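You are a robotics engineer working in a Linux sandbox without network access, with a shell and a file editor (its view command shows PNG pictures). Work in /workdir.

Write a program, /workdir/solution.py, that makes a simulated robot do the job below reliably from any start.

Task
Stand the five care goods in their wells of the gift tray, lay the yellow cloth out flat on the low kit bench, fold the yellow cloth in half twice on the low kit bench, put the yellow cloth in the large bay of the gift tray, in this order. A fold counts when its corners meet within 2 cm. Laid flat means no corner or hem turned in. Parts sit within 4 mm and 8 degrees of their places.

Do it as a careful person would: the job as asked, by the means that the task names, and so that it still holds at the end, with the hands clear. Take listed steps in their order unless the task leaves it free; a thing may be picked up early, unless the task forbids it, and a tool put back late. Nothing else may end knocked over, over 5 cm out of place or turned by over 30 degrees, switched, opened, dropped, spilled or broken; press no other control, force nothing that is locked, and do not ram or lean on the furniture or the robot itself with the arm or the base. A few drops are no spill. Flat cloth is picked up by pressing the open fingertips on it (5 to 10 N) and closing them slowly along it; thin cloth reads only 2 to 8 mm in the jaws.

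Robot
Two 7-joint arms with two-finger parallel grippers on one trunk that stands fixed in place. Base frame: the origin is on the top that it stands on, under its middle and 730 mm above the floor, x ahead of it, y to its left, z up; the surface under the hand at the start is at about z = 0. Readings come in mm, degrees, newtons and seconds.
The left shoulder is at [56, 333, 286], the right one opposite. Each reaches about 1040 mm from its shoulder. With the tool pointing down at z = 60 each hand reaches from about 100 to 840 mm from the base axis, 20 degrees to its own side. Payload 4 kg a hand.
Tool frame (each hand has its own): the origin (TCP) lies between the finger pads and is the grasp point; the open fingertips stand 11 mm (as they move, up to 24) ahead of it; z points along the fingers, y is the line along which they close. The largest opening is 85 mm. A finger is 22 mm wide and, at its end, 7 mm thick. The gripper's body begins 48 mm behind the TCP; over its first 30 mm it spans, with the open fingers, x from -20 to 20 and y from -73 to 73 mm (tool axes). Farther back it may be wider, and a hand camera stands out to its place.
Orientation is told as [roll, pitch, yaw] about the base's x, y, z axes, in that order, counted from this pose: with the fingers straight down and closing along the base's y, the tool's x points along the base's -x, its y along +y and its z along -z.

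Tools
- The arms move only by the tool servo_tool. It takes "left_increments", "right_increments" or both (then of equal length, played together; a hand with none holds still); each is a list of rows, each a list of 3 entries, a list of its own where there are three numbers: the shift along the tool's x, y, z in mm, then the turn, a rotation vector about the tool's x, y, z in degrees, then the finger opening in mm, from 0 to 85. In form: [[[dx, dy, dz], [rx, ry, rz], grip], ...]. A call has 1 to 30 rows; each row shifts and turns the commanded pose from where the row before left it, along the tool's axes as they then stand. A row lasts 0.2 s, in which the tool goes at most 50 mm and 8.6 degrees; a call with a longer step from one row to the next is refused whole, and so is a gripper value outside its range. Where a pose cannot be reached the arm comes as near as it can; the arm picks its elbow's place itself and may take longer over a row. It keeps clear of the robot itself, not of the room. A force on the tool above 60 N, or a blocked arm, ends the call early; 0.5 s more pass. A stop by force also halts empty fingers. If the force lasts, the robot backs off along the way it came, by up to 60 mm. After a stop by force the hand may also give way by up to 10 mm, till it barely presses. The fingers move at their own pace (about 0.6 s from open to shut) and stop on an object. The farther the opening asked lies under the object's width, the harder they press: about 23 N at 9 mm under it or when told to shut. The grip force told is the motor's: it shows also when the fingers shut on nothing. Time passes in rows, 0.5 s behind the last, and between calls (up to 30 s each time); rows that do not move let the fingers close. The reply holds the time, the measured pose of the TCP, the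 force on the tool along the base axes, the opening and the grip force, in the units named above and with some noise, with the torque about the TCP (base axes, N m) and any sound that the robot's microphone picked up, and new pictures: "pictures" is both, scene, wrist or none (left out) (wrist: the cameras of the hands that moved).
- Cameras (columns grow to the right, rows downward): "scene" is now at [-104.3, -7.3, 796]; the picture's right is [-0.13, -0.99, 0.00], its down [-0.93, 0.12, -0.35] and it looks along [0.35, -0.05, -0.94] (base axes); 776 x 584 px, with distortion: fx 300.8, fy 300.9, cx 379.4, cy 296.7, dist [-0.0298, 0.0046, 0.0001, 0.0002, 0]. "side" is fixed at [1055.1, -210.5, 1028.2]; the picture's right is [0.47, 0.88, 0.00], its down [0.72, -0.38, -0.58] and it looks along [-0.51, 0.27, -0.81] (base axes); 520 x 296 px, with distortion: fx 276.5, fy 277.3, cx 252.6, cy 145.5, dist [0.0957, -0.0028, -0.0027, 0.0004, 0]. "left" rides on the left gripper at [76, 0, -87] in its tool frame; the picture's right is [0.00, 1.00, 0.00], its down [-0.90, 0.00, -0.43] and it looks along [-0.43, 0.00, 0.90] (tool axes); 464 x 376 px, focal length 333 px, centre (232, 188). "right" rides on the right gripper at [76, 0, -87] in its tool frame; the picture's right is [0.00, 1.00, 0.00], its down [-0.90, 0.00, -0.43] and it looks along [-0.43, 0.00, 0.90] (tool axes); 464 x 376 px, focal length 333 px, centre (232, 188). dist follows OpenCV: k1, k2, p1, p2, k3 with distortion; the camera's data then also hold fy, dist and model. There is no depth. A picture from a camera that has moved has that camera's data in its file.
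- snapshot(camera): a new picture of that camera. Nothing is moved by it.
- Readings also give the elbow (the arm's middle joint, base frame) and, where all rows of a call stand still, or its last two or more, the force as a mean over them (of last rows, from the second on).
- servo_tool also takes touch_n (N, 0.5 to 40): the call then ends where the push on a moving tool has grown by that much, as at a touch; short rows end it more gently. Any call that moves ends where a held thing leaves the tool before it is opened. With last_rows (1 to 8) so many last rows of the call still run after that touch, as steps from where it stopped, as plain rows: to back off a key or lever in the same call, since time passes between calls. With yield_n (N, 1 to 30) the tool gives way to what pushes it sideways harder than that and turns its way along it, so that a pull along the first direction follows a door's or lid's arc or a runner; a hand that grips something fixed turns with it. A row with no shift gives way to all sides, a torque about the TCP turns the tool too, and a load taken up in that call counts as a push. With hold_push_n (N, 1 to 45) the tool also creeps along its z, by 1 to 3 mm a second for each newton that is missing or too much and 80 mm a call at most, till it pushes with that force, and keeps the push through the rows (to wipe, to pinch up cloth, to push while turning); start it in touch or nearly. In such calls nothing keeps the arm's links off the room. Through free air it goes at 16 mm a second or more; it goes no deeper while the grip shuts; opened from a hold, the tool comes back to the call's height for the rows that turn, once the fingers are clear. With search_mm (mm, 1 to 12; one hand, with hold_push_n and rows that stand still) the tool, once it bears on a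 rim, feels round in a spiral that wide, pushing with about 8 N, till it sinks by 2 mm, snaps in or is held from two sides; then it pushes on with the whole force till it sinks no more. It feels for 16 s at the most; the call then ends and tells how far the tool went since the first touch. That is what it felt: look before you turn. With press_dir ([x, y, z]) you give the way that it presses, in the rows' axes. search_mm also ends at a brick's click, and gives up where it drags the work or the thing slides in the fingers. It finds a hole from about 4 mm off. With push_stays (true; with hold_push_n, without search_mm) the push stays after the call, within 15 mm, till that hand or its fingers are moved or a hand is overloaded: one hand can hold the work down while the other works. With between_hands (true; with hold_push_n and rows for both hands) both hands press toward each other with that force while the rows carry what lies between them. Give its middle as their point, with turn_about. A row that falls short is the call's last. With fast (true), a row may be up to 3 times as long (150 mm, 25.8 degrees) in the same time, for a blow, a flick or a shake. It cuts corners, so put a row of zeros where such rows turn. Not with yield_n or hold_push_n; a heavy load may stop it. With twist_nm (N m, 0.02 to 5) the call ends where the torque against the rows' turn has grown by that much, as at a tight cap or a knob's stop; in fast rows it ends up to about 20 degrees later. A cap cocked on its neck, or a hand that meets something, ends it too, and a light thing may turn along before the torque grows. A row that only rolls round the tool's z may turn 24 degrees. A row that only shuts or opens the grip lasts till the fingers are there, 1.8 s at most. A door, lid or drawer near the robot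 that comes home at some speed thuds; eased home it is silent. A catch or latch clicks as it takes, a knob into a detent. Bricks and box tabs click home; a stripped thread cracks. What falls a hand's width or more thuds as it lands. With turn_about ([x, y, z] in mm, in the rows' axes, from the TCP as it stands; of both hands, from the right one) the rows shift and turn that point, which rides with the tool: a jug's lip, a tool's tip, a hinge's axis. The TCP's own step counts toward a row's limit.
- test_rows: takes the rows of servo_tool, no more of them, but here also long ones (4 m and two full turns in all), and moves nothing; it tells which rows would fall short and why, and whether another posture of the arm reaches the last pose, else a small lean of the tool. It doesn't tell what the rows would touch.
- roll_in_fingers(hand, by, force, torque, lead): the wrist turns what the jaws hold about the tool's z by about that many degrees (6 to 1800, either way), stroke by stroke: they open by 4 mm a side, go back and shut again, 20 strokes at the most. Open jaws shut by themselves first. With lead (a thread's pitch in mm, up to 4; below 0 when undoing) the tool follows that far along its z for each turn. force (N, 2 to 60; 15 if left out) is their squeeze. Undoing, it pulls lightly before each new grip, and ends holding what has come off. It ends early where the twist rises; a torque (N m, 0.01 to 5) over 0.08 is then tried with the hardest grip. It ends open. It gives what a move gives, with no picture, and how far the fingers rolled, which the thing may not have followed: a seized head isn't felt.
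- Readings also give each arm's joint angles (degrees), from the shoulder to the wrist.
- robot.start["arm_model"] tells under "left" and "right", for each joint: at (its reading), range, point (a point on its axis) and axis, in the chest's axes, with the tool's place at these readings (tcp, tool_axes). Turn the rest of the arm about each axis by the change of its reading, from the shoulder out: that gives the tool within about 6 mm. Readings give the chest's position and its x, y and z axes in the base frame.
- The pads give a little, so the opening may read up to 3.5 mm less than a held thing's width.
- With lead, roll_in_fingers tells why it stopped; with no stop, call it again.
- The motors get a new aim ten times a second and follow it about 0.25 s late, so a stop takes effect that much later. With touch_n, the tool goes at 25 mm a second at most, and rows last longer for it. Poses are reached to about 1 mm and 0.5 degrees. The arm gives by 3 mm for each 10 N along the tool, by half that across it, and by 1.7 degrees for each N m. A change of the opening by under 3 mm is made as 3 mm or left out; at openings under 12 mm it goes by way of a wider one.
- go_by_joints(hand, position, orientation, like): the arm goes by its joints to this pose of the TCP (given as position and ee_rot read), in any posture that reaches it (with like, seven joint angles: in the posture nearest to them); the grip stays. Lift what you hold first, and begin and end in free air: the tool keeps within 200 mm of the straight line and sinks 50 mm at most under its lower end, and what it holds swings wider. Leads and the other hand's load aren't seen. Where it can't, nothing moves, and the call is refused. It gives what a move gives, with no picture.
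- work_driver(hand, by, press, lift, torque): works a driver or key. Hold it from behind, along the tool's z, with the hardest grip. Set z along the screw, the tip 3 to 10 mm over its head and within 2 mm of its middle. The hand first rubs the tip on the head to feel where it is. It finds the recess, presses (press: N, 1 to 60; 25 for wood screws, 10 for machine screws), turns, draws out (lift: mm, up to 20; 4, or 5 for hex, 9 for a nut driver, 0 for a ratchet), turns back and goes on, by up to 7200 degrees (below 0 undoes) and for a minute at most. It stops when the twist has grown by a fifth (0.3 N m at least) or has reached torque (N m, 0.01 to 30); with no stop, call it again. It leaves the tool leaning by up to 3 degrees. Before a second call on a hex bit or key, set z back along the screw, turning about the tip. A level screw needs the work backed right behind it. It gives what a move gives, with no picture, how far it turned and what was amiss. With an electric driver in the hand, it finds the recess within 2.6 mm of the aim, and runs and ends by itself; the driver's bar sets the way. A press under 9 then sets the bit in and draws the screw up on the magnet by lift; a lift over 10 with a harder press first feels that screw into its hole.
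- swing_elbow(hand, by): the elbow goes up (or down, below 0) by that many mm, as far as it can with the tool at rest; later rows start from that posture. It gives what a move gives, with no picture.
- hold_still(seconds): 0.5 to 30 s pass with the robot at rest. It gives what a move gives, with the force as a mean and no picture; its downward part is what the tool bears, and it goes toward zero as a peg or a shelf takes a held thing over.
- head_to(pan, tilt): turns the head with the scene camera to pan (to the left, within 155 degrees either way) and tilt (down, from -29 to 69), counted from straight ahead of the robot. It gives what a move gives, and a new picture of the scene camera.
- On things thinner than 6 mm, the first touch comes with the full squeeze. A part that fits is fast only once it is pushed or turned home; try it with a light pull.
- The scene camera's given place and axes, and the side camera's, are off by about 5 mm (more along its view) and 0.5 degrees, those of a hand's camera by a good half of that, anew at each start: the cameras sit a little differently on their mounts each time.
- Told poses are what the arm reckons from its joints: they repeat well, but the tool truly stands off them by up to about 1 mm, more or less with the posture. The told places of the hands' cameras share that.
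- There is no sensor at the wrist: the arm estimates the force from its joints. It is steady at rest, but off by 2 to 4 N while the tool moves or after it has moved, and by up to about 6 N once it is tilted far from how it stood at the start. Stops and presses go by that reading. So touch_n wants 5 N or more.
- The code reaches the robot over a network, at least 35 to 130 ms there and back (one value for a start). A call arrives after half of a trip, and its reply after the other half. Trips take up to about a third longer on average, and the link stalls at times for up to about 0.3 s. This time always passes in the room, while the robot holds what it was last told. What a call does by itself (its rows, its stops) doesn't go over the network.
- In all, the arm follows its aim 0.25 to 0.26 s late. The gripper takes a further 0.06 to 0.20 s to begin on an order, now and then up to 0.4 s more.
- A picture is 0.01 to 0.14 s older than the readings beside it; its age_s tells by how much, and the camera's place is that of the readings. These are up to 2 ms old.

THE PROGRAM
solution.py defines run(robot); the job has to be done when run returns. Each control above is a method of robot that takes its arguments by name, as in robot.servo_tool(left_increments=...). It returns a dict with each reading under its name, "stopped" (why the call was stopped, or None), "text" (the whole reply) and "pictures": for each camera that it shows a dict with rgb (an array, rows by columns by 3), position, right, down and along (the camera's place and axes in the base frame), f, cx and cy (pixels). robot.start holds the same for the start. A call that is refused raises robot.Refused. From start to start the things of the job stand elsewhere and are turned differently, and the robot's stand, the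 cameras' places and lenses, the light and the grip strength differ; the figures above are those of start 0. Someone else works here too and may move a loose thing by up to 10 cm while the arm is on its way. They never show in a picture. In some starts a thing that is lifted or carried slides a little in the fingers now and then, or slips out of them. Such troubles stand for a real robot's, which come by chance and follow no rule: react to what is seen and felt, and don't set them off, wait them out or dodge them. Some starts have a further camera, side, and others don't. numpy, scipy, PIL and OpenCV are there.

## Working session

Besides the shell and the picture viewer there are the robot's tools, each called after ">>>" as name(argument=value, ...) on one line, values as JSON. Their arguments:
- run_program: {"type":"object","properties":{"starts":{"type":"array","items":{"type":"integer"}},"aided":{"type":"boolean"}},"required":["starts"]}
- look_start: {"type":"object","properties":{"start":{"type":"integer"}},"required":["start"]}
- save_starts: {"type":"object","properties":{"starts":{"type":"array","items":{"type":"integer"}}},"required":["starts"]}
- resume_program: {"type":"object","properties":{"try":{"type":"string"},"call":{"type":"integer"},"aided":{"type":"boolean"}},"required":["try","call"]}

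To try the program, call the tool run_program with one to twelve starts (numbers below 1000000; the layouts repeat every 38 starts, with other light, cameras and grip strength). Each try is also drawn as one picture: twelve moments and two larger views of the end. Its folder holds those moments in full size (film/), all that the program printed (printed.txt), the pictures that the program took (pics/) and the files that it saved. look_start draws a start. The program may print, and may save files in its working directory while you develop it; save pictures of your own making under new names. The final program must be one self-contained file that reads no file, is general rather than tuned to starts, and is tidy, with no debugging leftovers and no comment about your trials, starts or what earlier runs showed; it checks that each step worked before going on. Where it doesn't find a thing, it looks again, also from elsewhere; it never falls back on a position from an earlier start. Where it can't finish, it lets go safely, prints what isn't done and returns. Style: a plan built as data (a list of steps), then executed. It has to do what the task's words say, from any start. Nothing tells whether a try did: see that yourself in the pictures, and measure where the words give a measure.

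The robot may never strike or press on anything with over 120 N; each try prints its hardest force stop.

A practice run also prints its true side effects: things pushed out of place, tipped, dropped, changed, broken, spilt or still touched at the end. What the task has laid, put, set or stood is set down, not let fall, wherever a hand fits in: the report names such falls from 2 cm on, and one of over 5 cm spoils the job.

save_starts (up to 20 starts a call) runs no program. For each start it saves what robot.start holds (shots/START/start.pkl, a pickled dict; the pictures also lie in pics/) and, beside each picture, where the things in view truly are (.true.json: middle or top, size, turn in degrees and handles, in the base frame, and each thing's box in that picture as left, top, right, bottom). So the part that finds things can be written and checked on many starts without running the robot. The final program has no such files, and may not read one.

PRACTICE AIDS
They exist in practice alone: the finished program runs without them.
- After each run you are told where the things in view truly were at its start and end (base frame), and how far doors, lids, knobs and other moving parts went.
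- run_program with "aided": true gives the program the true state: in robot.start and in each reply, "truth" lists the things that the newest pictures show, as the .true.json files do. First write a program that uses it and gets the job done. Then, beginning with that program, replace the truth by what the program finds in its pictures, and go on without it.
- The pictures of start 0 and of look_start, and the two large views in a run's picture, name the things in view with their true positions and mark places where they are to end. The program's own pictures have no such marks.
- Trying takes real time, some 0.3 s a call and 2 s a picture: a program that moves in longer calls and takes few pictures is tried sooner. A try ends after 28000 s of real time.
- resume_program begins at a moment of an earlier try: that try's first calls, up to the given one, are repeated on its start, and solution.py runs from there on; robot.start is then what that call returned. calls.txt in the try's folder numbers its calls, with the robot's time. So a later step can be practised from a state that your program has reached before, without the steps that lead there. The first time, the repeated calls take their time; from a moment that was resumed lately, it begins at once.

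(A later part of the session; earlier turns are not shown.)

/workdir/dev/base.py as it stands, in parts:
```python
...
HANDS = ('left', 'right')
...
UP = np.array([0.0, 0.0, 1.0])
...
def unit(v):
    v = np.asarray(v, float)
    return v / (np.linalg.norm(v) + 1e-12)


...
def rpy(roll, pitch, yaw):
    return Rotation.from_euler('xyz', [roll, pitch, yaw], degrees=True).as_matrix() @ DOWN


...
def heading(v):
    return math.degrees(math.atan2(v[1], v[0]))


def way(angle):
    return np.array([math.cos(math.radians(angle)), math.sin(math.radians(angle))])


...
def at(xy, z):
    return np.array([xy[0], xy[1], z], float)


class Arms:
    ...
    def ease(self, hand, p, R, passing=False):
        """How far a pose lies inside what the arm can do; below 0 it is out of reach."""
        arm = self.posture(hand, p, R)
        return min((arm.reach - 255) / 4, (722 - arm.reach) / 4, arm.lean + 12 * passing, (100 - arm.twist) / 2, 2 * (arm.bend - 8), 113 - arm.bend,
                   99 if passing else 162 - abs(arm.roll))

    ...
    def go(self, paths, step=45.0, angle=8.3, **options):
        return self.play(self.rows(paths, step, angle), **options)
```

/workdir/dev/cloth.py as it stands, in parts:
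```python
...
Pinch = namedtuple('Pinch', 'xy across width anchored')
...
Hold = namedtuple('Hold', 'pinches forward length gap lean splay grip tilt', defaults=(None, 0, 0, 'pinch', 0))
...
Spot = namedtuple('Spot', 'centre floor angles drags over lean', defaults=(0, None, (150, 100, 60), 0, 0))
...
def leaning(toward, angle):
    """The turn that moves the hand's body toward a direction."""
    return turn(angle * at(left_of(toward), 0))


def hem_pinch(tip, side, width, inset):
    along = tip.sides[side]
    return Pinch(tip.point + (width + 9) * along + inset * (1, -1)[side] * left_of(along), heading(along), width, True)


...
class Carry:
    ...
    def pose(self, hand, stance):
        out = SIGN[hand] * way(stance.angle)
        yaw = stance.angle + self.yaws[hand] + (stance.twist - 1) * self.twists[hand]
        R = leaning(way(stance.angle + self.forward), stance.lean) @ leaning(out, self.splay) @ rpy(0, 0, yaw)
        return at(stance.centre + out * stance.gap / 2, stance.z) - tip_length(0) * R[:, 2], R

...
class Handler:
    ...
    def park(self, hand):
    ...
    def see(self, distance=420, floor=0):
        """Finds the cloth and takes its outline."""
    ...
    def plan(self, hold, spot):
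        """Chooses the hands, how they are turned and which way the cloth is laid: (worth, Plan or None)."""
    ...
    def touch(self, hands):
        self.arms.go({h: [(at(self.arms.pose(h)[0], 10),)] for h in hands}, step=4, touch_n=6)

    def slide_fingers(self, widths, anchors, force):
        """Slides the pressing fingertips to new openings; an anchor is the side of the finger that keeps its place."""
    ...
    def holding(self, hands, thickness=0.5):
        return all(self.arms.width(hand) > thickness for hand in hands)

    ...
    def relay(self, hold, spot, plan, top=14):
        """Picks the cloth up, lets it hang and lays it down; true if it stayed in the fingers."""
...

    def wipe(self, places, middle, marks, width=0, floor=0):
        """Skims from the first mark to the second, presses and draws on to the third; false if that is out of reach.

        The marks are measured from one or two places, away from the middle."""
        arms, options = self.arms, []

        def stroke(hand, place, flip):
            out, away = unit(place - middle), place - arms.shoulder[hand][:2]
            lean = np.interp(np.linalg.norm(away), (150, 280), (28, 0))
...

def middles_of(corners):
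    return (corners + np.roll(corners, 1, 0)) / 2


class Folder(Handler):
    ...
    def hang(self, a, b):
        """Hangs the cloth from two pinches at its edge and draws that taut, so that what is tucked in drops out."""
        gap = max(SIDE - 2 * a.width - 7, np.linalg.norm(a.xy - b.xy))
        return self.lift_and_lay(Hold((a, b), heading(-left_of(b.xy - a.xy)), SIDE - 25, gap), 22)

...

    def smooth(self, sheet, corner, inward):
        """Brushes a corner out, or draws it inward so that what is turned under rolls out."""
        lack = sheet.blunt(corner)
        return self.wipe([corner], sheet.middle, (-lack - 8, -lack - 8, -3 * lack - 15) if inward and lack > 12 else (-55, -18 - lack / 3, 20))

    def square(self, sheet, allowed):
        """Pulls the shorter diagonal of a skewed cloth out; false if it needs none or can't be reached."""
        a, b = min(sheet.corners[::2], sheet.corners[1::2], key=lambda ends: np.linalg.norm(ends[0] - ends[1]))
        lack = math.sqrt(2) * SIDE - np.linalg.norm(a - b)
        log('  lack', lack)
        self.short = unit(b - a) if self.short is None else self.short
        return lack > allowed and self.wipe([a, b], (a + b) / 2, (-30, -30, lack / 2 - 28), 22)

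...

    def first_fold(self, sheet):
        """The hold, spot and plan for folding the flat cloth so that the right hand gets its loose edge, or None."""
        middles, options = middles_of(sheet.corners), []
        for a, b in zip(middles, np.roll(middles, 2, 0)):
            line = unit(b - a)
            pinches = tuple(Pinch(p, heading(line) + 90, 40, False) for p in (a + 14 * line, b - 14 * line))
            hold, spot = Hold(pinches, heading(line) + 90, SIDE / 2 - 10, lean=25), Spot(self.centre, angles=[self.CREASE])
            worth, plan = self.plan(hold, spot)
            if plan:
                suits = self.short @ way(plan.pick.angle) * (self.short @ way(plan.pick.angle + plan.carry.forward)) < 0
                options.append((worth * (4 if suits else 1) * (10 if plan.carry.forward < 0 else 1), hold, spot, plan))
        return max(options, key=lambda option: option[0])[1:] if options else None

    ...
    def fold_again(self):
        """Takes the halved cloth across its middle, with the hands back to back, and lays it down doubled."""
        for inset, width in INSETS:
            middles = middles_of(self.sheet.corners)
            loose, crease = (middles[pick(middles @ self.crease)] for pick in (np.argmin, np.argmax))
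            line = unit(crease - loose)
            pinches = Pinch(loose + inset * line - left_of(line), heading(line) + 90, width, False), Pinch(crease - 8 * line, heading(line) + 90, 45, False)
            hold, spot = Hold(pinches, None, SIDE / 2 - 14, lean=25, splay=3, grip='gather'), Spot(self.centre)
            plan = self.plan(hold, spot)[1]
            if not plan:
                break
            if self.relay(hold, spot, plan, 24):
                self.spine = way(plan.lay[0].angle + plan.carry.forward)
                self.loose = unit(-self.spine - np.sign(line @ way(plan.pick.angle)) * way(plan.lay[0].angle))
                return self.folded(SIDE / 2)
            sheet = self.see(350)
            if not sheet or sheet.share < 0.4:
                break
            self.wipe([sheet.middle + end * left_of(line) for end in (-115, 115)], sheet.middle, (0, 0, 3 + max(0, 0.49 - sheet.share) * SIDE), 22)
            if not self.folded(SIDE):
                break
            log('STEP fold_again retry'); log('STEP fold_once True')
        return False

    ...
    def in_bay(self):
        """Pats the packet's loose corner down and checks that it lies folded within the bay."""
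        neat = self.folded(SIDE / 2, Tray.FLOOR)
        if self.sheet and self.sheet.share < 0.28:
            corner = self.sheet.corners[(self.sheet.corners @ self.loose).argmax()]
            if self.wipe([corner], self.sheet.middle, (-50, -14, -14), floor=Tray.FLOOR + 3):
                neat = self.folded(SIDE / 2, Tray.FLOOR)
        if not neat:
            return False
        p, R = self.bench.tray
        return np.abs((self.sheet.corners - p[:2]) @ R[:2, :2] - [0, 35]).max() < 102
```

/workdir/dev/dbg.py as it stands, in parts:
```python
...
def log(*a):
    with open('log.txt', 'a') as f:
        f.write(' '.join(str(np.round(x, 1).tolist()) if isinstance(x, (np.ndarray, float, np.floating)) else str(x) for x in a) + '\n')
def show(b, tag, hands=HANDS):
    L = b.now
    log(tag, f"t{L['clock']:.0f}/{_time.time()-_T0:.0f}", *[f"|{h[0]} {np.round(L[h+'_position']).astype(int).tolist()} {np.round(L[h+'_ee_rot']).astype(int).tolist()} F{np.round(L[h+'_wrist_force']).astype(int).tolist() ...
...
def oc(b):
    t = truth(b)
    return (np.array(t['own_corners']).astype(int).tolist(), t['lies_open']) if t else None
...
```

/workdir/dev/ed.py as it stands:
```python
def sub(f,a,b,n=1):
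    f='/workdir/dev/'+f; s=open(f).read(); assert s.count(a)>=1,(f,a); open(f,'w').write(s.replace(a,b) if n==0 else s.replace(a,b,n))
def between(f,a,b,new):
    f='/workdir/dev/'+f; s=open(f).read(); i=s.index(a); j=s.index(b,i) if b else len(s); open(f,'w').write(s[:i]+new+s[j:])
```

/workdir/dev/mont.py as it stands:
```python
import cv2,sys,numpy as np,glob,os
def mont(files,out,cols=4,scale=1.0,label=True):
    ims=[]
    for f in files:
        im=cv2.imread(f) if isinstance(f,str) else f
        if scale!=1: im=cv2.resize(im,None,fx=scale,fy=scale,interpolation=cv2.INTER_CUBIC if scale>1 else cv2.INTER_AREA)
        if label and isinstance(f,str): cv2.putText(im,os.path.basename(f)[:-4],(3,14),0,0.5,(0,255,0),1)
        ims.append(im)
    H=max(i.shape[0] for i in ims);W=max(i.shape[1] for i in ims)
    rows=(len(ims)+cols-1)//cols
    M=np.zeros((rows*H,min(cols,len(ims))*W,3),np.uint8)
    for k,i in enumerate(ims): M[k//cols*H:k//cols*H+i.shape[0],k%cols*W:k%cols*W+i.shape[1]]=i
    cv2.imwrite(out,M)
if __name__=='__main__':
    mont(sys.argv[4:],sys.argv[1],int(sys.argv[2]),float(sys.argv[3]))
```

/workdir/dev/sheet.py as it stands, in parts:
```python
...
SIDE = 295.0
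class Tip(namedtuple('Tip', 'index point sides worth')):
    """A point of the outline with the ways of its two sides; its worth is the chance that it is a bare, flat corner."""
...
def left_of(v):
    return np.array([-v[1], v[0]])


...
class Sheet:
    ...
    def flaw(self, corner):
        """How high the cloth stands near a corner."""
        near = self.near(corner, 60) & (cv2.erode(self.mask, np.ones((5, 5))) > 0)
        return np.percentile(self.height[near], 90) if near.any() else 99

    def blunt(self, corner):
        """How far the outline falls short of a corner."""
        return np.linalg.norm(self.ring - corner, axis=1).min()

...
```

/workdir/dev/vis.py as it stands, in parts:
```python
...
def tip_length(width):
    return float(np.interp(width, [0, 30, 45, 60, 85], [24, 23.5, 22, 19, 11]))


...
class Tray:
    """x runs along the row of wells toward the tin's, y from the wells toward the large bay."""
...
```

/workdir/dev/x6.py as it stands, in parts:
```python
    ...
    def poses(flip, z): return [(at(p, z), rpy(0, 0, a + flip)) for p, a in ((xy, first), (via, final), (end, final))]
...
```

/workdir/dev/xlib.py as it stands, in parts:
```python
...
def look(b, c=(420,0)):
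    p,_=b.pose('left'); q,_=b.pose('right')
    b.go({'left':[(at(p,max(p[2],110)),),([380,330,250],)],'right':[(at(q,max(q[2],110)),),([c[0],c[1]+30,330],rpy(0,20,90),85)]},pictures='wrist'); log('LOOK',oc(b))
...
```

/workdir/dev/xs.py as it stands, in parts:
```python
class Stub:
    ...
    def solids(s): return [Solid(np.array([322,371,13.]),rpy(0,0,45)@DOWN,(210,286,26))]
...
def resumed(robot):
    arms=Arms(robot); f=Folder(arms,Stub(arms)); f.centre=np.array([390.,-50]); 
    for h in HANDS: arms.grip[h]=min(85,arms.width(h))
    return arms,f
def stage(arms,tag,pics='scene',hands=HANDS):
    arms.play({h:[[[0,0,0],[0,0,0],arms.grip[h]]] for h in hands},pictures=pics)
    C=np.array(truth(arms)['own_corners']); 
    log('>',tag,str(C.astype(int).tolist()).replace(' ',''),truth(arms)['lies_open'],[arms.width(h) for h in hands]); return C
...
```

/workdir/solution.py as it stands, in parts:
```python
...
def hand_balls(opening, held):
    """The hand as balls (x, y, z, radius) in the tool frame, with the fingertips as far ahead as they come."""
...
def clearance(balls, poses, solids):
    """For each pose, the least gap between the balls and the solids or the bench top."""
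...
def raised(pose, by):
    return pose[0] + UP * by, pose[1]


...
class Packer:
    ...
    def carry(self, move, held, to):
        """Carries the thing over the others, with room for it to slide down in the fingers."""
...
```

```bash
cd /workdir; cat dev/goods.py
```

```text
# ---------------------------------------------------------------- choosing grips

# Heights on each thing's axis at which it is gripped, and how far the fingertips may reach past that point.
GRIPS = {'tin': ((20,), (6, 9)), 'bottle': ((38, 47), (14, 9, 5)), 'dauber': ((42,), (14, 9, 5)),
         'stick': ((29,), (10, 6, 2.5)), 'block': ((20,), (9, 5, 2.5))}
FOUND = 0.24
Move = namedtuple('Move', 'merit name pick opening thickness goal place')


@functools.cache
def hand_balls(opening, held):
    """The hand as balls (x, y, z, radius) in the tool frame, with the fingertips as far ahead as they come."""
    tip = tip_length(held)
    balls = [[x, side * (opening / 2 + y), tip - 2 - back, 2]
             for back, thick in ((0, 7), (8, 7), (16, 7.5), (26, 12), (38, 17))
             for y in (2, thick - 2) for x in (-9, 0, 9) for side in (1, -1)]
    balls += [[0, side * (opening / 2 + 12), tip - 54, 14] for side in (1, -1)]
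    balls += [[0, y, -68, 20] for y in (-53, -27, 0, 27, 53)] + [[-30, 0, -100, 24]]
    balls += [[78, y, -100, 22] for y in (-25, 0, 25)] + [[0, 0, z, 48] for z in range(-125, -330, -40)]
    return np.array(balls)


def clearance(balls, poses, solids):
    """For each pose, the least gap between the balls and the solids or the bench top."""
    p, R = (np.array(part) for part in zip(*poses))
    points = p[:, None] + balls[:, :3] @ R.transpose(0, 2, 1)
    gaps = points[..., 2] + 1.5
    low, high = points.min((0, 1)) - 60, points.max((0, 1)) + 60
    for solid in solids:
        size = np.linalg.norm(solid.half)
        if (solid.p + size > low).all() and (solid.p - size < high).all():
            gaps = np.minimum(gaps, solid.distance(points))
    return (gaps - balls[:, 3]).min(1)


def lean_of(R):
    return math.degrees(math.acos(np.clip(-R[2, 2], -1, 1)))


def plumb(R):
    """The nearest orientation with the fingers straight down."""
    return turn(unit(cross(R[:, 2], -UP)) * lean_of(R)) @ R


def relative(frame_pose, pose):
    return frame_pose[1].T @ (pose[0] - frame_pose[0]), frame_pose[1].T @ pose[1]


def compose(frame_pose, pose):
    return frame_pose[0] + frame_pose[1] @ pose[0], frame_pose[1] @ pose[1]


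def raised(pose, by):
    return pose[0] + UP * by, pose[1]


def backed(pose, by):
    return pose[0] - by * pose[1][:, 2], pose[1]


class Bench:
    """What is known of the bench and the things on it, and the looking that keeps it up to date."""

    def __init__(self, arms):
        self.arms, self.mount = arms, np.zeros(6)
        self.top = self.tray = self.board = self.heap = None
        self.goods = {}

    def view(self):
        """The left camera's picture from the last move."""
        view = View(self.arms.now['pictures']['left'], self.mount, (*self.arms.pose('left'), self.arms.width('left')))
        view.raw = self.arms.now['pictures']['left'], (*self.arms.pose('left'), self.arms.width('left'))  #DBG
        return view

    def look(self, target, distance, slant, bearings):
        """Pictures of target from several sides; at bearing 0 the camera stands beyond it."""
        views, target = [], np.asarray(target, float)
        self.arms.straighten('left')
        azimuth = heading(target - self.arms.shoulder['left'])
        if self.arms.now['left_joint angles'][6] * self.arms.posture('left', target, rpy(0, 0, azimuth + 180 + bearings[0])).roll < 0:
            bearings = bearings[::-1]
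        for bearing in bearings:
            poses = []
            for nearer, less, turned in itertools.product((1, 0.85, 0.7), (0, 10, 20), (1, 0.7, 1.3)):
                R = rpy(0, 25.5 - slant + less, azimuth + 180 + bearing * turned)
                poses.append((target - R @ (nearer * distance * np.array([-0.43, 0, 0.903]) + [76, 0, -87]), R))
            pose = max(poses, key=lambda pose: min(self.arms.ease('left', *pose), 3))
            p, R = self.arms.pose('left')
            self.arms.go({'left': [(at(p, max(p[2], 135)),), (*pose, 85), (None,)]}, pictures='wrist')
            if 'left' in self.arms.now['pictures']:
                views.append(self.view())
        return views

    def others(self, without):
        return [Solid(*pose, GOODS[name].size, GOODS[name].round) for name, pose in self.goods.items() if name != without]

    def solids(self, without=None):
        solids = TRAY.solids(*self.tray) + [s for s in (self.board, self.heap) if s]
        if self.board:
            solids.append(Solid(at(self.board.p, 14), self.board.R, (32, 32, 10)))
        return solids + self.others(without)

    def well(self, name):
        return compose(self.tray, (np.array([Tray.WELLS[name][0], Tray.ROW, Tray.SEAT + GOODS[name].height / 2]), np.eye(3)))

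    def seated(self, name):
        if name not in self.goods:
            return False
        p, R = relative(self.well(name), self.goods[name])
        return np.linalg.norm(p[:2]) < 3 and abs(p[2]) < 4.5 and R[2, 2] > 0.995

    def survey(self):
        """Finds the bench and the tray, and sets the left camera's mount right by the tray's edges."""
        scene = View(self.arms.robot.start['pictures']['scene'])
        self.arms.go({'right': [(self.arms.shoulder['right'] + [280, 20, -20],)]})
        for pan in (20, -20, 50):
            self.top = find_bench(scene)
            p = find_tray([scene], self.top, self.top.p, 560, 4)[1]
            high = self.look(p + at(130 * unit((p - self.arms.shoulder['left'])[:2]), 0), 580, 3, (-80, 80))
            _, p, R = find_tray(high, self.top, p, 60, 2.5)
            views = self.look(p + R @ [0, -85, 20], 275, 20, (-125, -45, 45, 125))
            self.mount[:] = 0
            p, R, support = fit_edges(TRAY, p, R, views + high, (10, 10, 0.7, 0.1, 0.1, 3), (14, 8, 4, 3, 2, 1.5, 1.5), self.mount)
            log('tray', p, heading(R[:, 0]), support, self.mount)
            if support > 0.55:
                self.tray = p, R
                self.board = find_board(high, p, 450, 3)
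                self.note_heap(high, p, 520)
                return True
            self.arms.now = self.arms.robot.head_to(pan=pan, tilt=62)
            scene = View(self.arms.now['pictures']['scene'])
        return False

    def note_heap(self, views, middle, half):
        chart = Chart(middle, half, 12, 3)
        patch = largest_patch((chart.paint(views, lambda v: v.colour('cloth'))[0] > 0.4) & (self.top.inset(chart.points) > -20))
        if patch is not None and cv2.contourArea(patch) * chart.step ** 2 > 4000:
            self.heap = Heap(chart, cv2.fillPoly(np.zeros(chart.points.shape[:2], np.uint8), [patch], 1))

    def follow_tray(self, views):
        """Brings the tray's pose up to date, with what stands in it."""
        inside = {name: relative(self.tray, pose) for name, pose in self.goods.items() if self.seated(name)}
        freedom = (2, 2, 0.01, 0.01, 0.01, 0.6)
        p, R, support = fit_edges(TRAY, *self.tray, views, freedom, (3, 2, 1.5))
        if support < 0.4:
            _, p, R = find_tray(views, self.top, self.tray[0], 140, 2.5)
            p, R, support = fit_edges(TRAY, p + UP * self.tray[0][2], R, views, (5, 5, 0.01, 0.01, 0.01, 3), (8, 4, 3, 2, 1.5))
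        log('follow', p - self.tray[0], support)
        if support >= 0.4:
            self.tray = p, R
            self.goods.update({name: compose(self.tray, pose) for name, pose in inside.items()})
        return support >= 0.4

    def note(self, name, views, middle, radius):
        """Looks for one of the goods, in its well and within radius of middle."""
        fit, well = (0.0,), self.well(name)
        if np.linalg.norm((well[0] - middle)[:2]) < radius + 10:
            fit = refine(GOODS[name], *well, views, (1, 1, 2, 3, 3, 2), above=Tray.INSERT + 1)
        if fit[0] < 1.4 * FOUND:
            fit = max(fit, locate(name, views, middle, radius), key=lambda fit: fit[0])
        quality, p, R = (*fit, None, None)[:3]
        log('note', name, radius, round(quality, 2), *err(self, name, p, R))
        if quality < FOUND or self.top.inset(p) < -15:
            return False
        self.goods[name] = p, R
        return True

    def note_wells(self):
        """Checks what stands in the wells."""
        views = self.look(self.well('dauber')[0], 260, 30, (-100, 60))
        self.follow_tray(views)
        for name, (p, _) in list(self.goods.items()):
            if np.linalg.norm((p - self.well(name)[0])[:2]) < 20 and not self.note(name, views, self.well(name)[0], 60):
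                del self.goods[name]

    def inspect(self, target):
        """A close look round a place, for all the loose goods near it."""
        views = self.look(at(target, 20), 285, 32, (-115, 0, 115))
        for name in GOODS:
            if name not in self.goods:
                self.note(name, views, target, 160)
            elif not self.seated(name) and np.linalg.norm((self.goods[name][0] - target)[:2]) < 100:
                p = self.goods.pop(name)[0]
                self.note(name, views, p, 15) or self.note(name, views, p, 150)

    def search(self, first=None):
        """Looks over the bench, place by place, until all the goods are found."""
        middle = self.board.p if self.board else self.tray[0]
        places = [middle] + [middle + at(200 * d, 0) for d in circle(6)] + [self.tray[0] + self.tray[1] @ [x, -280, 0] for x in (120, -120)]
        for place in ([] if first is None else [first]) + [p for p in places if self.top.inset(p) > 0]:
            if len(self.goods) == len(GOODS):
                break
            views = self.look(at(place, 15), 430, 24, (-120, -40, 40, 120))
            if place is middle:
                self.board = find_board(views, middle, 200, 2) or self.board
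            for name in GOODS:
                if name not in self.goods:
                    self.note(name, views, place, 250)


class Packer:
    """Stands the goods in their wells with the left hand."""

    def __init__(self, arms, bench):
        self.arms, self.bench = arms, bench
        self.misses = dict.fromkeys(GOODS, 0)

    def holds(self, name):
        """Ways to hold a thing: merit, the tool's pose in the thing's frame, the thickness between the jaws, the side."""
        shape, (p, R) = GOODS[name], self.bench.goods[name]
        slants = (0, 15, 30) if R[2, 2] > 0.85 else (0, 15, 30, 45, 55, 65, 90)
        sides = range(0, 360, 15 if shape.round else 90)
        for height, depth, slant, sign, side in itertools.product(*GRIPS[name], slants, (1, -1), sides):
            L = turn([0, 0, side]) @ turn([0, sign * slant, 0]) @ DOWN
            lean = lean_of(R @ L)
            if lean < 56 and (slant or sign > 0) and (slant < 45 or abs((R @ L)[2, 1]) < 0.3):
                thickness = shape.size[0 if side % 180 else 1]
                merit = 0.2 * depth - 0.05 * slant - 0.04 * lean - 0.002 * max(slant - 45, 0) ** 2 - 6 * abs((R @ L)[2, 1]) * (slant > 30)
                yield merit, (UP * (height - shape.height / 2) + (depth - tip_length(thickness)) * L[:, 2], L), thickness, side

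    def goals(self, name, side):
        """Where a thing may be set down, as (kind, merit, poses): its well, or the free bench for a new grip."""
        shape, bench = GOODS[name], self.bench
        p, R = bench.well(name)
        column = np.vstack([p + UP * z + 0.6 * shape.hull @ R.T for z in (0, 20)])
        if all(solid.distance(column).min() > 0 for solid in bench.others(name)):
            yield 'well', 14, [(p, R @ turn([0, 0, yaw])) for yaw in range(0, 360, 15 if shape.round else 180)]
        spots = [bench.tray[0] + bench.tray[1] @ [x, y, 0] for y in (-245, -320) for x in (130, 40, -50)]
        spots = [s for s in spots if bench.top.inset(s) > 80 and min(o.distance(at(s, 8)[None])[0] for o in bench.solids(name)) > 75]
        yaws = [turn([0, 0, yaw]) for yaw in range(0, 360, 30)]
        yield 'stand', 6 if bench.goods[name][1][2, 2] < 0.95 else -12, [(at(s, shape.height / 2), Z) for s in spots for Z in yaws]
        if bench.goods[name][1][2, 2] < 0.5:
            lying = [Z @ turn([0, 90 * way_up, 0]) @ turn([0, 0, -side]) for Z in yaws for way_up in (1, -1)]
            yield 'lay', -3, [(at(s, -(shape.hull @ Q[2]).min()), Q) for s in spots[:2] for Q in lying]

    def best_move(self, name):
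        shape, solids = GOODS[name], self.bench.solids(name)
        p, R = self.bench.goods[name]
        if shape.round:
            R = turn([0, 0, heading(R[:, 2])]) @ turn([0, lean_of(-R), 0])
            self.bench.goods[name] = p, R
        picks = []
        for thickness, holds in itertools.groupby(sorted(self.holds(name), key=lambda h: h[2]), key=lambda h: h[2]):
            holds = [(h, compose((p, R), h[1])) for h in holds]
            holds = [(h, pose, min(self.arms.ease('left', *pose), self.arms.ease('left', *backed(pose, 70)))) for h, pose in holds]
            holds = [hold for hold in holds if hold[2] > 0]
            for play in (11, 7, 4) if holds else ():
                balls = hand_balls(thickness + 2 * play, thickness)
                gaps = np.minimum(*(clearance(balls, [backed(hold[1], by) for hold in holds], solids) for by in (0, 20)))
                picks += [(h[0] + 0.6 * min(gap, 8) + 4 * min(gap - 2, 0) + 0.3 * play + 0.06 * min(ease, 20), h, pose, thickness + 2 * play)
                          for (h, pose, ease), gap in zip(holds, gaps) if gap > -1.5]
        best, tried = None, set()
        for merit, (_, hold, thickness, side), pose, opening in sorted(picks, key=lambda pick: -pick[0]):
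            kind = (round(hold[0][2]), round(hold[1][2, 2], 2), round(hold[1][2, 0], 2), 0 if shape.round else side)
            if kind in tried or (best and merit + 18 < best.merit):
                continue
            tried.add(kind)
            for goal, bonus, targets in self.goals(name, side):
                tools = [compose(target, hold) for target in targets]
                tools = [(tool, min(self.arms.ease('left', *tool), self.arms.ease('left', *raised(tool, 60)))) for tool in tools]
                tools = [(tool, ease) for tool, ease in tools if ease > 0 and lean_of(tool[1]) < (35 if goal == 'well' else 70)]
                gaps = clearance(hand_balls(thickness + 4, thickness), [tool for tool, _ in tools], solids) if tools else []
                for (tool, ease), gap in zip(tools, gaps):
                    worth = merit + bonus + 0.7 * min(gap, 4) + 0.04 * min(ease, 30)
                    if gap > 0.3 and (not best or worth > best.merit):
                        best = Move(worth, name, pose, opening, thickness, goal, tool)
        return best

    def grasp(self, move):
        """Takes hold of the thing, if a last look finds it and its neighbours where they were."""
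        arms, bench, shape = self.arms, self.bench, GOODS[move.name]
        hover = backed(move.pick, 70)
        arms.go({'left': [(at(hover[0], max(hover[0][2], 135)), hover[1], 85), hover, (None,)]}, pictures='wrist')
        if arms.now['stopped']:
            return False
        p, R = bench.goods[move.name]
        q, _, support = fit_edges(shape, p, R, [bench.view()], (2, 2, 0.5, 1, 1, 2), (4, 3, 2, 1.5))
        log('hover', round(support, 2), q - p)
        if support < 0.3 or np.linalg.norm(q - p) > 3:
            return False
        arms.go({'left': [(None, None, move.opening), (None,), backed(move.pick, 50)]}, step=20)
        stopped = arms.go({'left': [move.pick]}, step=5, touch_n=12)
        if stopped and np.linalg.norm(arms.pose('left')[0] - move.pick[0]) > 2.5:
            show(arms, 'blocked', ['left'])
            return self.withdraw(move.opening)
        arms.go({'left': [(None, None, 0), (None,)]})
        show(arms, 'closed', ['left'])
        return abs(arms.width('left') - move.thickness + 2) < 7 or self.withdraw(move.opening)

    def withdraw(self, opening):
        self.arms.go({'left': [(None, None, opening), (None,)]})
        pose = self.arms.pose('left')
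        self.arms.go({'left': [backed(pose, 12), (*backed(pose, 24), opening + 6), backed(pose, 70)]}, step=12)
        return False

    def carry(self, move, held, to):
        """Carries the thing over the others, with room for it to slide down in the fingers."""
        arms = self.arms
        shape, solids, start = GOODS[move.name], self.bench.solids(move.name), arms.pose('left')
        load = held[0] + shape.hull @ held[1].T
        load = np.vstack([load, load + [0, 0, 22]])
        balls = np.vstack([hand_balls(move.thickness, move.thickness), np.column_stack([load, np.zeros(len(load))])])
        for lift in range(20, 200, 10):
            level = max(start[0][2] + lift, to[0][2])
            stops = [(at(start[0], level), start[1]), (at(to[0], level), to[1])]
            if min(arms.ease('left', *pose, passing=True) for pose in arms.trace('left', stops)) < 4:
                stops[1:1] = [(p, plumb(R)) for p, R in stops]
            if clearance(balls, arms.trace('left', stops), solids).min() > 8:
                break
        log('carry', lift, len(stops))
        if not arms.go({'left': [raised(start, 10)]}, step=10):
            arms.go({'left': stops + [to, (None,)]}, step=28, angle=7, pictures='wrist')
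        if self.holding(move) and not arms.reached('left', to):
            log('SHORT')
            arms.go_by_joints('left', *raised(to, 110))
            arms.go({'left': [to, (None,)]}, step=28, pictures='wrist')

    def holding(self, move):
        return self.arms.width('left') > min(move.thickness - 8, 12)

    def sense_hold(self, move, held):
        """The thing's pose in the fingers, from the picture of the last move."""
        shape, view, tool = GOODS[move.name], self.bench.view(), self.arms.pose('left')
        view.eye, view.axes = tool[1].T @ (view.eye - tool[0]), view.axes @ tool[1]
        sag = unit(-tool[1][2] * [1, 0, 1])
        slid = [(held[0] + down * sag + aside * cross(sag, [0, 1, 0]), turn([0, pitch, 0]) @ held[1])
                for down in range(0, 45, 6) for aside in (-10, -5, 0, 5, 10) for pitch in (-9, 0, 9)]
        order = np.argsort(-colour_match(shape, *map(np.array, zip(*slid)), [view], -999))
        guesses = [(held, 1.25, 4, 1)] + [(slid[i], 1, 9, 3) for i in order[:60]]
        fits = []
        for pose, trust, reach, play in guesses:
            p, R, support = fit_edges(shape, *pose, [view], (play, 0.3, play, 0.3, play, 0.3), (reach, 4, 3, 2, 1.5), above=-999)
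            tilt = np.linalg.norm(turn_of(R @ held[1].T))
            fits.append((trust * support * colour_match(shape, p[None], R[None], [view], -999)[0] ** 0.3 / (1 + tilt / 100), p, R))
        quality, p, R = max(fits, key=lambda fit: fit[0])
        t = truth(self.arms, NAMES[move.name])
        log('held', int(100 * quality), int(100 * fits[0][0]), p - held[0], turn_of(R @ held[1].T), 'true', relative(tool, (np.array(t['centre']), np.eye(3)))[0] - held[0] if t else '', t['tilt'] if t else '')
        dump(self.arms, move, held, self.bench.mount, t)
        return (p, R) if quality > 0.22 else held

    def set_down(self, move, held, target):
        """Lowers the thing onto its place, feeling for the well where it meets the rim."""
        arms = self.arms
        R = target[1] @ held[1].T
        tool = target[0] - R @ held[0], R
        arms.go({'left': [raised(tool, 30), (None,), (None,)]}, step=10)
        arms.go({'left': [raised(tool, -8)]}, step=3, touch_n=6)
        show(arms, 'down', ['left']); log('  over', arms.pose('left')[0] - tool[0])
        if move.goal == 'well' and 5 < arms.pose('left')[0][2] - tool[0][2] < 17 and self.holding(move):
            still = [[[0, 0, 0], [0, 0, 0], arms.grip['left']]] * 3
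            arms.play({'left': still}, hold_push_n=8, search_mm=4, press_dir=(-R[2]).tolist())
            log('  search', arms.pose('left')[0] - tool[0], arms.now['text'].splitlines()[-1][:200])
        return arms.pose('left')[0][2] - tool[0][2] < 5

    def shift(self, move):
        """Takes one thing to its well or to a place for a new grip."""
        arms, bench, name = self.arms, self.bench, move.name
        log('MOVE', name, move.goal, round(move.merit, 1), move.pick[0], 'lean', round(lean_of(move.pick[1])), round(lean_of(move.place[1])), move.opening)
        if not self.grasp(move):
            return False
        p, R = bench.goods.pop(name)
        planned = relative(move.pick, (p, R))
        held = relative(arms.pose('left'), (p, R))[0] * [1, 0, 1], planned[1]
        target = compose(move.place, planned)
        on_tray, landed = relative(bench.tray, target), False
        self.carry(move, held, raised(move.place, 45))
        for attempt in range(3):
            if self.holding(move) and (attempt or 'left' not in arms.now['pictures']):
                arms.go({'left': [raised(arms.pose('left'), 30), (None,)]}, step=15, pictures='wrist')
            if not self.holding(move):
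                show(arms, 'lost', ['left'])
                return self.withdraw(85)
            if move.goal == 'well':
                bench.follow_tray([bench.view()])
                target = compose(bench.tray, on_tray)
            held = self.sense_hold(move, held)
            landed = self.set_down(move, held, target)
            if landed:
                break
        self.withdraw(arms.width('left') + 6)
        bench.goods[name] = target
        return landed

    def fill_wells(self):
        bench, last = self.bench, None
        for _ in range(22):
            bench.search(last)
            waiting = [name for name in bench.goods if not bench.seated(name)]
            moves = [move for move in map(self.best_move, waiting) if move]
            if not moves:
                break
            name = max(moves, key=lambda move: move.merit - 5 * self.misses[move.name]).name
            last = bench.goods[name][0]
            bench.inspect(last)
            move = name in bench.goods and self.best_move(name)
            if not move or not self.shift(move):
                self.misses[name] += 1
            last = self.arms.pose('left')[0]
            if move and move.goal == 'well':
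                bench.note_wells()
        return all(bench.seated(name) for name in GOODS)
```

```bash
cd /workdir/dev; cat > x9.py <<'E'
def cor(arms,tag,pics='scene'):
    return stage(arms,tag,pics,['right'])
def side(arms,f,target,bearings=(100,),dist=210,slant=60):
    f.bench.look(target,dist,slant,bearings); log('  pic',oc(arms))
def run(robot):
    arms,f=resumed(robot)
    C=cor(arms,'begin'); mid=C[:,:2].mean(0); out=unit(C[1,:2]-C[3,:2]); ideal=C[1,:2]+30*out
    xy=ideal-60*out
    R=max((rpy(0,0,heading(out)+k) for k in (0,180)),key=lambda R:arms.ease('right',at(xy,25),R))
    f.park('left')
    arms.go({'right':[(at(arms.pose('right')[0],135),),(at(xy,110),R,36),(at(xy,42),),(None,)]})
    f.touch(['right']); f.slide_fingers({'right':0},{'right':0},8)
    cor(arms,'pinched')
    for z in (45,110):
        arms.go({'right':[(at(xy,z+23),),(None,)]},step=15)
        side(arms,f,at(xy+30*out,z-15),(70,130))
    arms.go({'right':[(at(xy,45+23),),(None,)]},step=15)
    for k in range(1,5):
        arms.go({'right':[(at(xy-12*k*out,45-10*k+23),)]},step=6)
        side(arms,f,at(xy+10*out,15),(70,))
    f.touch(['right']); f.slide_fingers({'right':40},{'right':0},6)
    arms.go({'right':[raised(arms.pose('right'),15),raised(arms.pose('right'),110)]})
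    side(arms,f,at(xy,5),(70,))
E
./mk.sh xs.py x9.py; cat mk.sh; grep -n "" ../runs/031_start1/calls.txt | sed -n '74,80p'
```

```text
#!/bin/bash
cd /workdir/dev; cat base.py dbg.py vis.py find.py goods.py sheet.py cloth.py "$@" > ../solution.py; python3 -m py_compile ../solution.py
74:74 225.8 s servo_tool
75:75 227.4 s servo_tool
76:76 228.8 s servo_tool
77:77 229.6 s servo_tool
78:78 233.3 s servo_tool
79:79 235.5 s servo_tool
80:80 239.3 s servo_tool
```

>>> resume_program(try="031_start1", call=77, aided=true)

```text
start 1: the program ran to its end; ended at 274 s after 25 calls; force stops 0; side effects: none; picture: runs/032_start1/film.png
truly, at the start (base frame, mm): tin of table wax middle [405.0, 518.0, 22.0], turned 150.0 degrees; small oil bottle middle [474.0, 485.0, 51.0], turned -55.0 degrees; turned wax dauber middle [431.0, 633.0, 36.0], turned 42.0 degrees; blue filler stick middle [470.0, 543.0, 33.0], turned -91.0 degrees; red rubbing block middle [508.0, 645.0, 24.0], turned 53.0 degrees; yellow cloth middle [692.0, 358.0, 19.0], its own corners [[736.0, 421.0, 1.0], [627.0, 388.0, 1.0], [632.0, 293.0, 18.0], [782.0, 366.0, 2.0]], 26% lying open; low kit bench top [304.0, 92.0, 0.0], turned -135.0 degrees; large bay of the gift tray top [297.0, 396.0, 6.0], turned -135.0 degrees; care goods board middle [449.0, 588.0, 10.0], turned -139.0 degrees; gift tray middle [322.0, 371.0, 13.0], turned -135.0 degrees
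truly, at the end (base frame, mm): tin of table wax middle [405.0, 518.0, 22.0], turned 150.0 degrees; small oil bottle middle [474.0, 485.0, 51.0], turned -55.0 degrees; turned wax dauber middle [431.0, 633.0, 36.0], turned 42.0 degrees; blue filler stick middle [470.0, 543.0, 33.0], turned -91.0 degrees; red rubbing block middle [508.0, 645.0, 24.0], turned 53.0 degrees; yellow cloth middle [371.0, -8.0, 5.0], its own corners [[547.0, 80.0, 1.0], [344.0, 61.0, 1.0], [184.0, -40.0, 3.0], [433.0, -191.0, 3.0]], 76% lying open; low kit bench top [304.0, 92.0, 0.0], turned -135.0 degrees; large bay of the gift tray top [297.0, 396.0, 6.0], turned -135.0 degrees; gift tray middle [322.0, 371.0, 13.0], turned -135.0 degrees
```

```bash
cd /workdir/dev; cat ../runs/032_start1/log.txt | cut -c1-200; ls ../runs/032_start1/pics; cat > t52.py <<'E'
import sys,glob,cv2,numpy as np
from mont import mont
P=sorted(glob.glob(f'/workdir/runs/{sys.argv[1]}/pics/*_left.png'))
ims=[]
for k,p in enumerate(P):
    im=cv2.imread(p)[60:300,72:392]; im=cv2.resize(im,None,fx=1.25,fy=1.25,interpolation=cv2.INTER_CUBIC); g=im.astype('f4'); im=np.clip(g+1*(g-cv2.GaussianBlur(g,(0,0),10)),0,255).astype('u1'); cv2.putText(im,p[-12:-9],(2,14),0,.5,(0,0,255),1); ims.append(im)
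mont(ims[int(sys.argv[2]) if len(sys.argv)>2 else 0:],'a.png',4)
E
python t52.py 032_start1
```

```text
> begin [[588,17,1],[339,124,1],[188,-94,3],[440,-233,3]] 1.0 [48.1]
> pinched [[579,37,1],[337,126,1],[187,-73,3],[438,-223,3]] 0.9 [1.2]
  pic ([[578, 38, 1], [341, 99, 2], [186, -75, 3], [438, -223, 3]], 0.91)
  pic ([[549, 81, 1], [339, 70, 71], [196, -25, 4], [433, -191, 3]], 0.77)
  pic ([[549, 81, 1], [347, 68, 14], [196, -25, 3], [433, -191, 3]], 0.77)
  pic ([[549, 81, 1], [347, 65, 4], [195, -25, 3], [433, -191, 3]], 0.76)
  pic ([[549, 81, 1], [349, 62, 0], [195, -26, 3], [433, -191, 3]], 0.75)
  pic ([[548, 81, 1], [355, 61, 0], [190, -31, 3], [433, -191, 3]], 0.75)
  pic ([[547, 80, 1], [344, 61, 1], [184, -40, 3], [433, -191, 3]], 0.76)
106_scene.json
106_scene.png
112_scene.json
112_scene.png
114_left.json
114_left.png
115_left.json
115_left.png
117_left.json
117_left.png
118_left.json
118_left.png
122_left.json
122_left.png
124_left.json
124_left.png
126_left.json
126_left.png
128_left.json
128_left.png
133_left.json
133_left.png
```

View /workdir/dev/a.png

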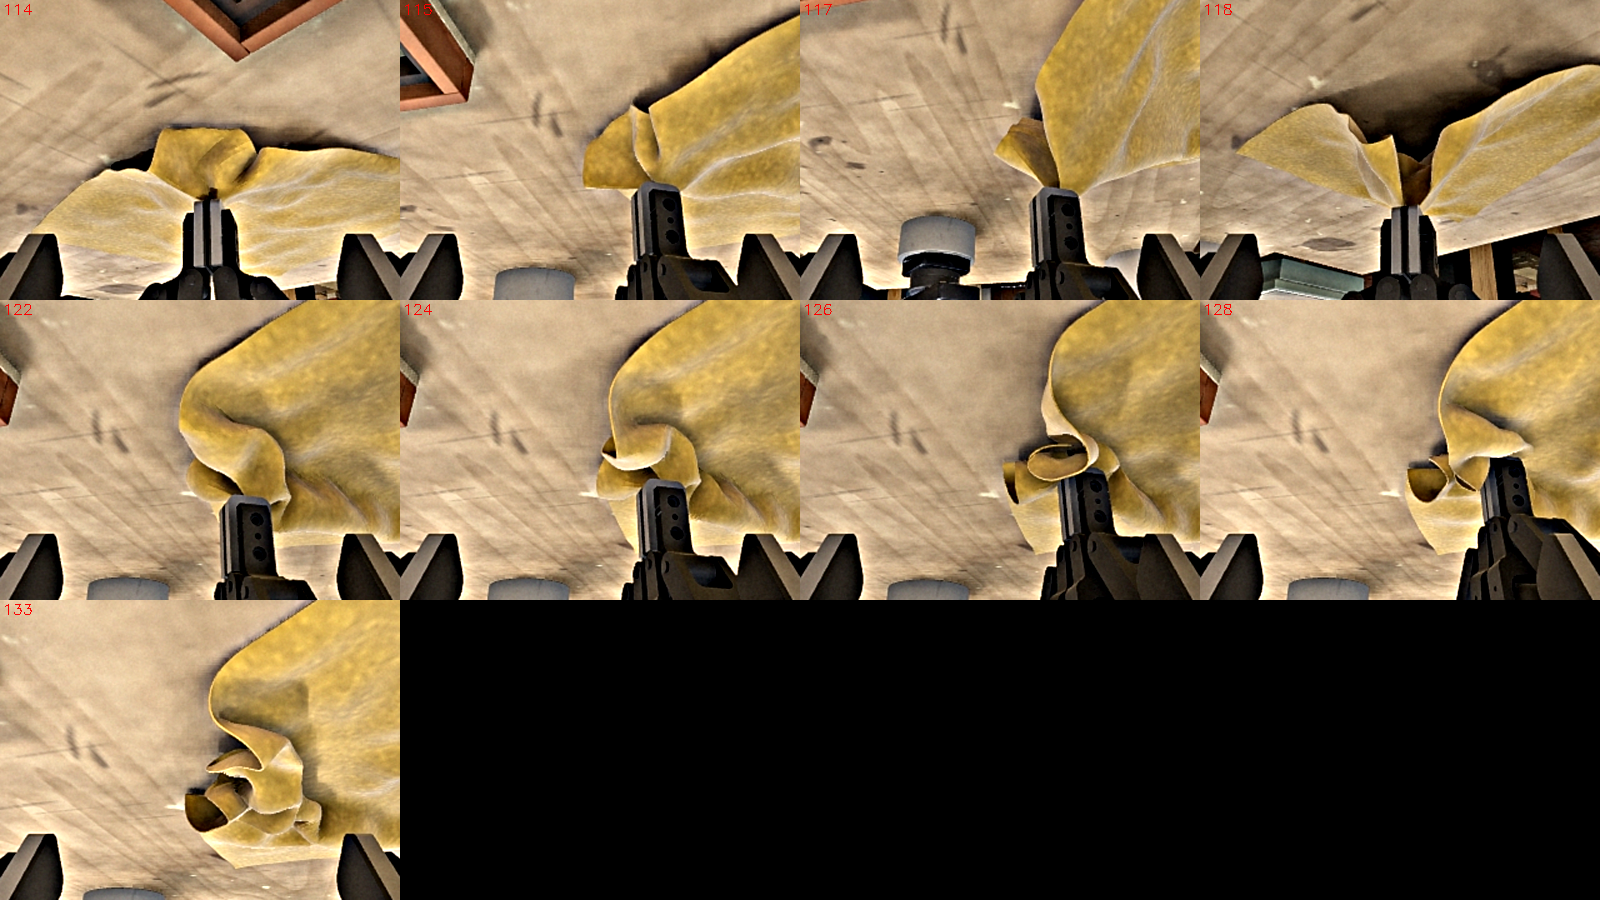

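```bash
cd /workdir/dev; cp cloth.py cloth_031.py
python - <<'E'
from ed import *
between('cloth.py','    def wipe(self','def middles_of','''    def wipe(self, lines, width=0, floor=0):
        """Presses with one or two hands and draws each along its line, (start, way, length); false if that is out of reach."""
        arms, options = self.arms, []

        def stroke(hand, line, flip):
            start, along, length = line
            away = start - arms.shoulder[hand][:2]
            lean = np.interp(np.linalg.norm(away), (150, 280), (28, 0))
            R = leaning(unit(away), lean) @ rpy(0, 0, heading(away) + 2 * flip if lean else heading(along) + flip + 90)
            return [(at(start + far * along, floor + 14 + 0.1 * lean) - tip_length(0) * R[:, 2], R) for far in (0, length)]
        for hands, *flips in itertools.product(itertools.permutations(HANDS, len(lines)), *[range(0, 360, 90)] * len(lines)):
            strokes = dict(zip(hands, map(stroke, hands, lines, flips)))
            room = min(clearance(hand_balls(width, width), [raised(pose, -9) for pose in poses], self.bench.solids()).min() for poses in strokes.values())
            apart = arms.apart(*(strokes[h][0] for h in HANDS)) / 2 if len(hands) == 2 else 99
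            ease = min(*(arms.ease(h, *pose) for h in hands for pose in strokes[h]), apart, 10 * room)
            options.append((min(ease, 10 - 3 * bool(flips[0] % 180)) + ease / 100, strokes))
        ease, strokes = max(options, key=lambda option: option[0])
        log(' HOLD', 1, np.round([l[0] for l in lines]).tolist()); log('  plan wipe', ease)
        if ease < 1:
            return False
        for hand in sorted(HANDS, key=strokes.__contains__):
            if hand not in strokes:
                self.park(hand)
                continue
            here, (p, R) = arms.pose(hand)[0], strokes[hand][0]
            arms.go({hand: [(at(here, max(here[2], 135)),), (at(p, 135), R, width), (p + 12 * UP,)]})
        arms.go({h: poses[:1] for h, poses in strokes.items()}, step=12)
        self.touch(strokes)
        arms.go({h: [(None,), (None,), (arms.pose(h)[0] + poses[1][0] - poses[0][0],)] for h, poses in strokes.items()}, step=3, hold_push_n=FORCE)
        show(arms, '  wiped', strokes)
        arms.go({h: [raised(arms.pose(h), 15), raised(arms.pose(h), 110)] for h in strokes}, step=25)
        return True


''')
between('cloth.py','    def smooth(self','    def square(','''    def iron(self, sheet, corner):
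        """Holds the cloth down with one hand and strokes a corner out with the other."""
        out, reach = unit(corner - sheet.middle), min(2 * sheet.blunt(corner) + 28, 110)
        return any(self.wipe([(corner - reach * out, out, reach + 3), (corner - far * out, -out, 0)]) for far in (365, 310, 260))

''')
sub('cloth.py','''        return lack > allowed and self.wipe([a, b], (a + b) / 2, (-30, -30, lack / 2 - 28), 22)''','''        out = unit(b - a)
        return lack > allowed and self.wipe([(b - 30 * out, out, lack / 2 + 2), (a + 30 * out, -out, lack / 2 + 2)], 22)''')
sub('cloth.py','''self.wipe([sheet.middle + end * left_of(line) for end in (-115, 115)], sheet.middle, (0, 0, 3 + max(0, 0.49 - sheet.share) * SIDE), 22)''','''self.wipe([(sheet.middle + 115 * out, out, 3 + max(0, 0.49 - sheet.share) * SIDE) for out in (left_of(line), -left_of(line))], 22)''')
sub('cloth.py','''            if self.wipe([corner], self.sheet.middle, (-50, -14, -14), floor=Tray.FLOOR + 3):''','''            out = unit(corner - self.sheet.middle)
            if self.wipe([(corner - 14 * out, out, 0)], floor=Tray.FLOOR + 3):''')
sub('cloth.py','''    def first_fold(self, sheet):
        """The hold, spot and plan for folding the flat cloth so that the right hand gets its loose edge, or None."""
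        middles, options = middles_of(sheet.corners), []
        for a, b in zip(middles, np.roll(middles, 2, 0)):
            line = unit(b - a)
            pinches = tuple(Pinch(p, heading(line) + 90, 40, False) for p in (a + 14 * line, b - 14 * line))
            hold, spot = Hold(pinches, heading(line) + 90, SIDE / 2 - 10, lean=25), Spot(self.centre, angles=[self.CREASE])
''','''    def halvings(self, sheet):
        """The four holds on a middle line of the flat cloth; the half that lies forward ends underneath."""
        middles = middles_of(sheet.corners)
        for a, b in zip(middles, np.roll(middles, 2, 0)):
            line = unit(b - a)
            pinches = tuple(Pinch(p, heading(line) + 90, 40, False) for p in (a + 14 * line, b - 14 * line))
            yield Hold(pinches, heading(line) + 90, SIDE / 2 - 10, lean=25)

    def first_fold(self, sheet):
        """The hold, spot and plan for folding the flat cloth so that the right hand gets its loose edge, or None."""
        options, spot = [], Spot(self.centre, angles=[self.CREASE])
        for hold in self.halvings(sheet):
''')
E
grep -n "FORCE" *.py | head -3
cat > x9.py <<'E'
FORCE=6; WATCH=False
def run(robot):
    arms,f=resumed(robot); f.where=np.array([386,-38.])
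    sh=f.see(); corner=max(sh.corners,key=sh.blunt); log('blunt',[round(sh.blunt(c)) for c in sh.corners])
    opts=[(f.plan(h,Spot(f.centre)),h) for h in f.halvings(sh) if (corner-sh.middle)@way(h.forward)>0]
    (w,plan),hold=max(opts,key=lambda o:o[0][0])
    f.relay(hold,Spot(f.centre),plan); loose=-way(plan.lay[0].angle+plan.carry.forward)
    sh=f.see(350); C=sh.corners; k=(middles_of(C)@loose).argmax(); a,b=C[k-1],C[k]; along=unit(b-a)
    ta,tb=Tip(0,a,[along,None],1),Tip(0,b,[None,-along],1)
    f.hang(hem_pinch(ta,0,44,13),hem_pinch(tb,1,44,13))
    for _ in range(3):
        sh=f.see(); corner=max(sh.corners,key=lambda c:sh.blunt(c)+sh.flaw(c)); log('blunt',[round(sh.blunt(c)) for c in sh.corners],[round(sh.flaw(c)) for c in sh.corners])
        f.iron(sh,corner)
    sh=f.see(); log('blunt',[round(sh.blunt(c)) for c in sh.corners],[round(sh.flaw(c)) for c in sh.corners])
E
./mk.sh xs.py x9.py
```

```text
cloth.py:338:        arms.go({h: [(None,), (None,), (arms.pose(h)[0] + poses[1][0] - poses[0][0],)] for h, poses in strokes.items()}, step=3, hold_push_n=FORCE)
```

>>> resume_program(try="031_start1", call=77, aided=true)

```text
start 1: the program ran to its end; ended at 364 s after 47 calls; force stops 0; side effects: none; picture: runs/033_start1/film.png
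truly, at the start (base frame, mm): tin of table wax middle [405.0, 518.0, 22.0], turned 150.0 degrees; small oil bottle middle [474.0, 485.0, 51.0], turned -55.0 degrees; turned wax dauber middle [431.0, 633.0, 36.0], turned 42.0 degrees; blue filler stick middle [470.0, 543.0, 33.0], turned -91.0 degrees; red rubbing block middle [508.0, 645.0, 24.0], turned 53.0 degrees; yellow cloth middle [692.0, 358.0, 19.0], its own corners [[736.0, 421.0, 1.0], [627.0, 388.0, 1.0], [632.0, 293.0, 18.0], [782.0, 366.0, 2.0]], 26% lying open; low kit bench top [304.0, 92.0, 0.0], turned -135.0 degrees; large bay of the gift tray top [297.0, 396.0, 6.0], turned -135.0 degrees; care goods board middle [449.0, 588.0, 10.0], turned -139.0 degrees; gift tray middle [322.0, 371.0, 13.0], turned -135.0 degrees
truly, at the end (base frame, mm): tin of table wax middle [405.0, 518.0, 22.0], turned 150.0 degrees; small oil bottle middle [474.0, 485.0, 51.0], turned -55.0 degrees; turned wax dauber middle [431.0, 633.0, 36.0], turned 42.0 degrees; blue filler stick middle [470.0, 543.0, 33.0], turned -91.0 degrees; red rubbing block middle [508.0, 645.0, 24.0], turned 53.0 degrees; yellow cloth middle [320.0, -44.0, 10.0], its own corners [[315.0, -92.0, 1.0], [248.0, 35.0, 14.0], [207.0, 51.0, 1.0], [284.0, -220.0, 4.0]], 47% lying open; low kit bench top [304.0, 92.0, 0.0], turned -135.0 degrees; large bay of the gift tray top [297.0, 396.0, 6.0], turned -135.0 degrees; rough oak board middle [42.0, -651.0, 61.0], turned 45.0 degrees
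```

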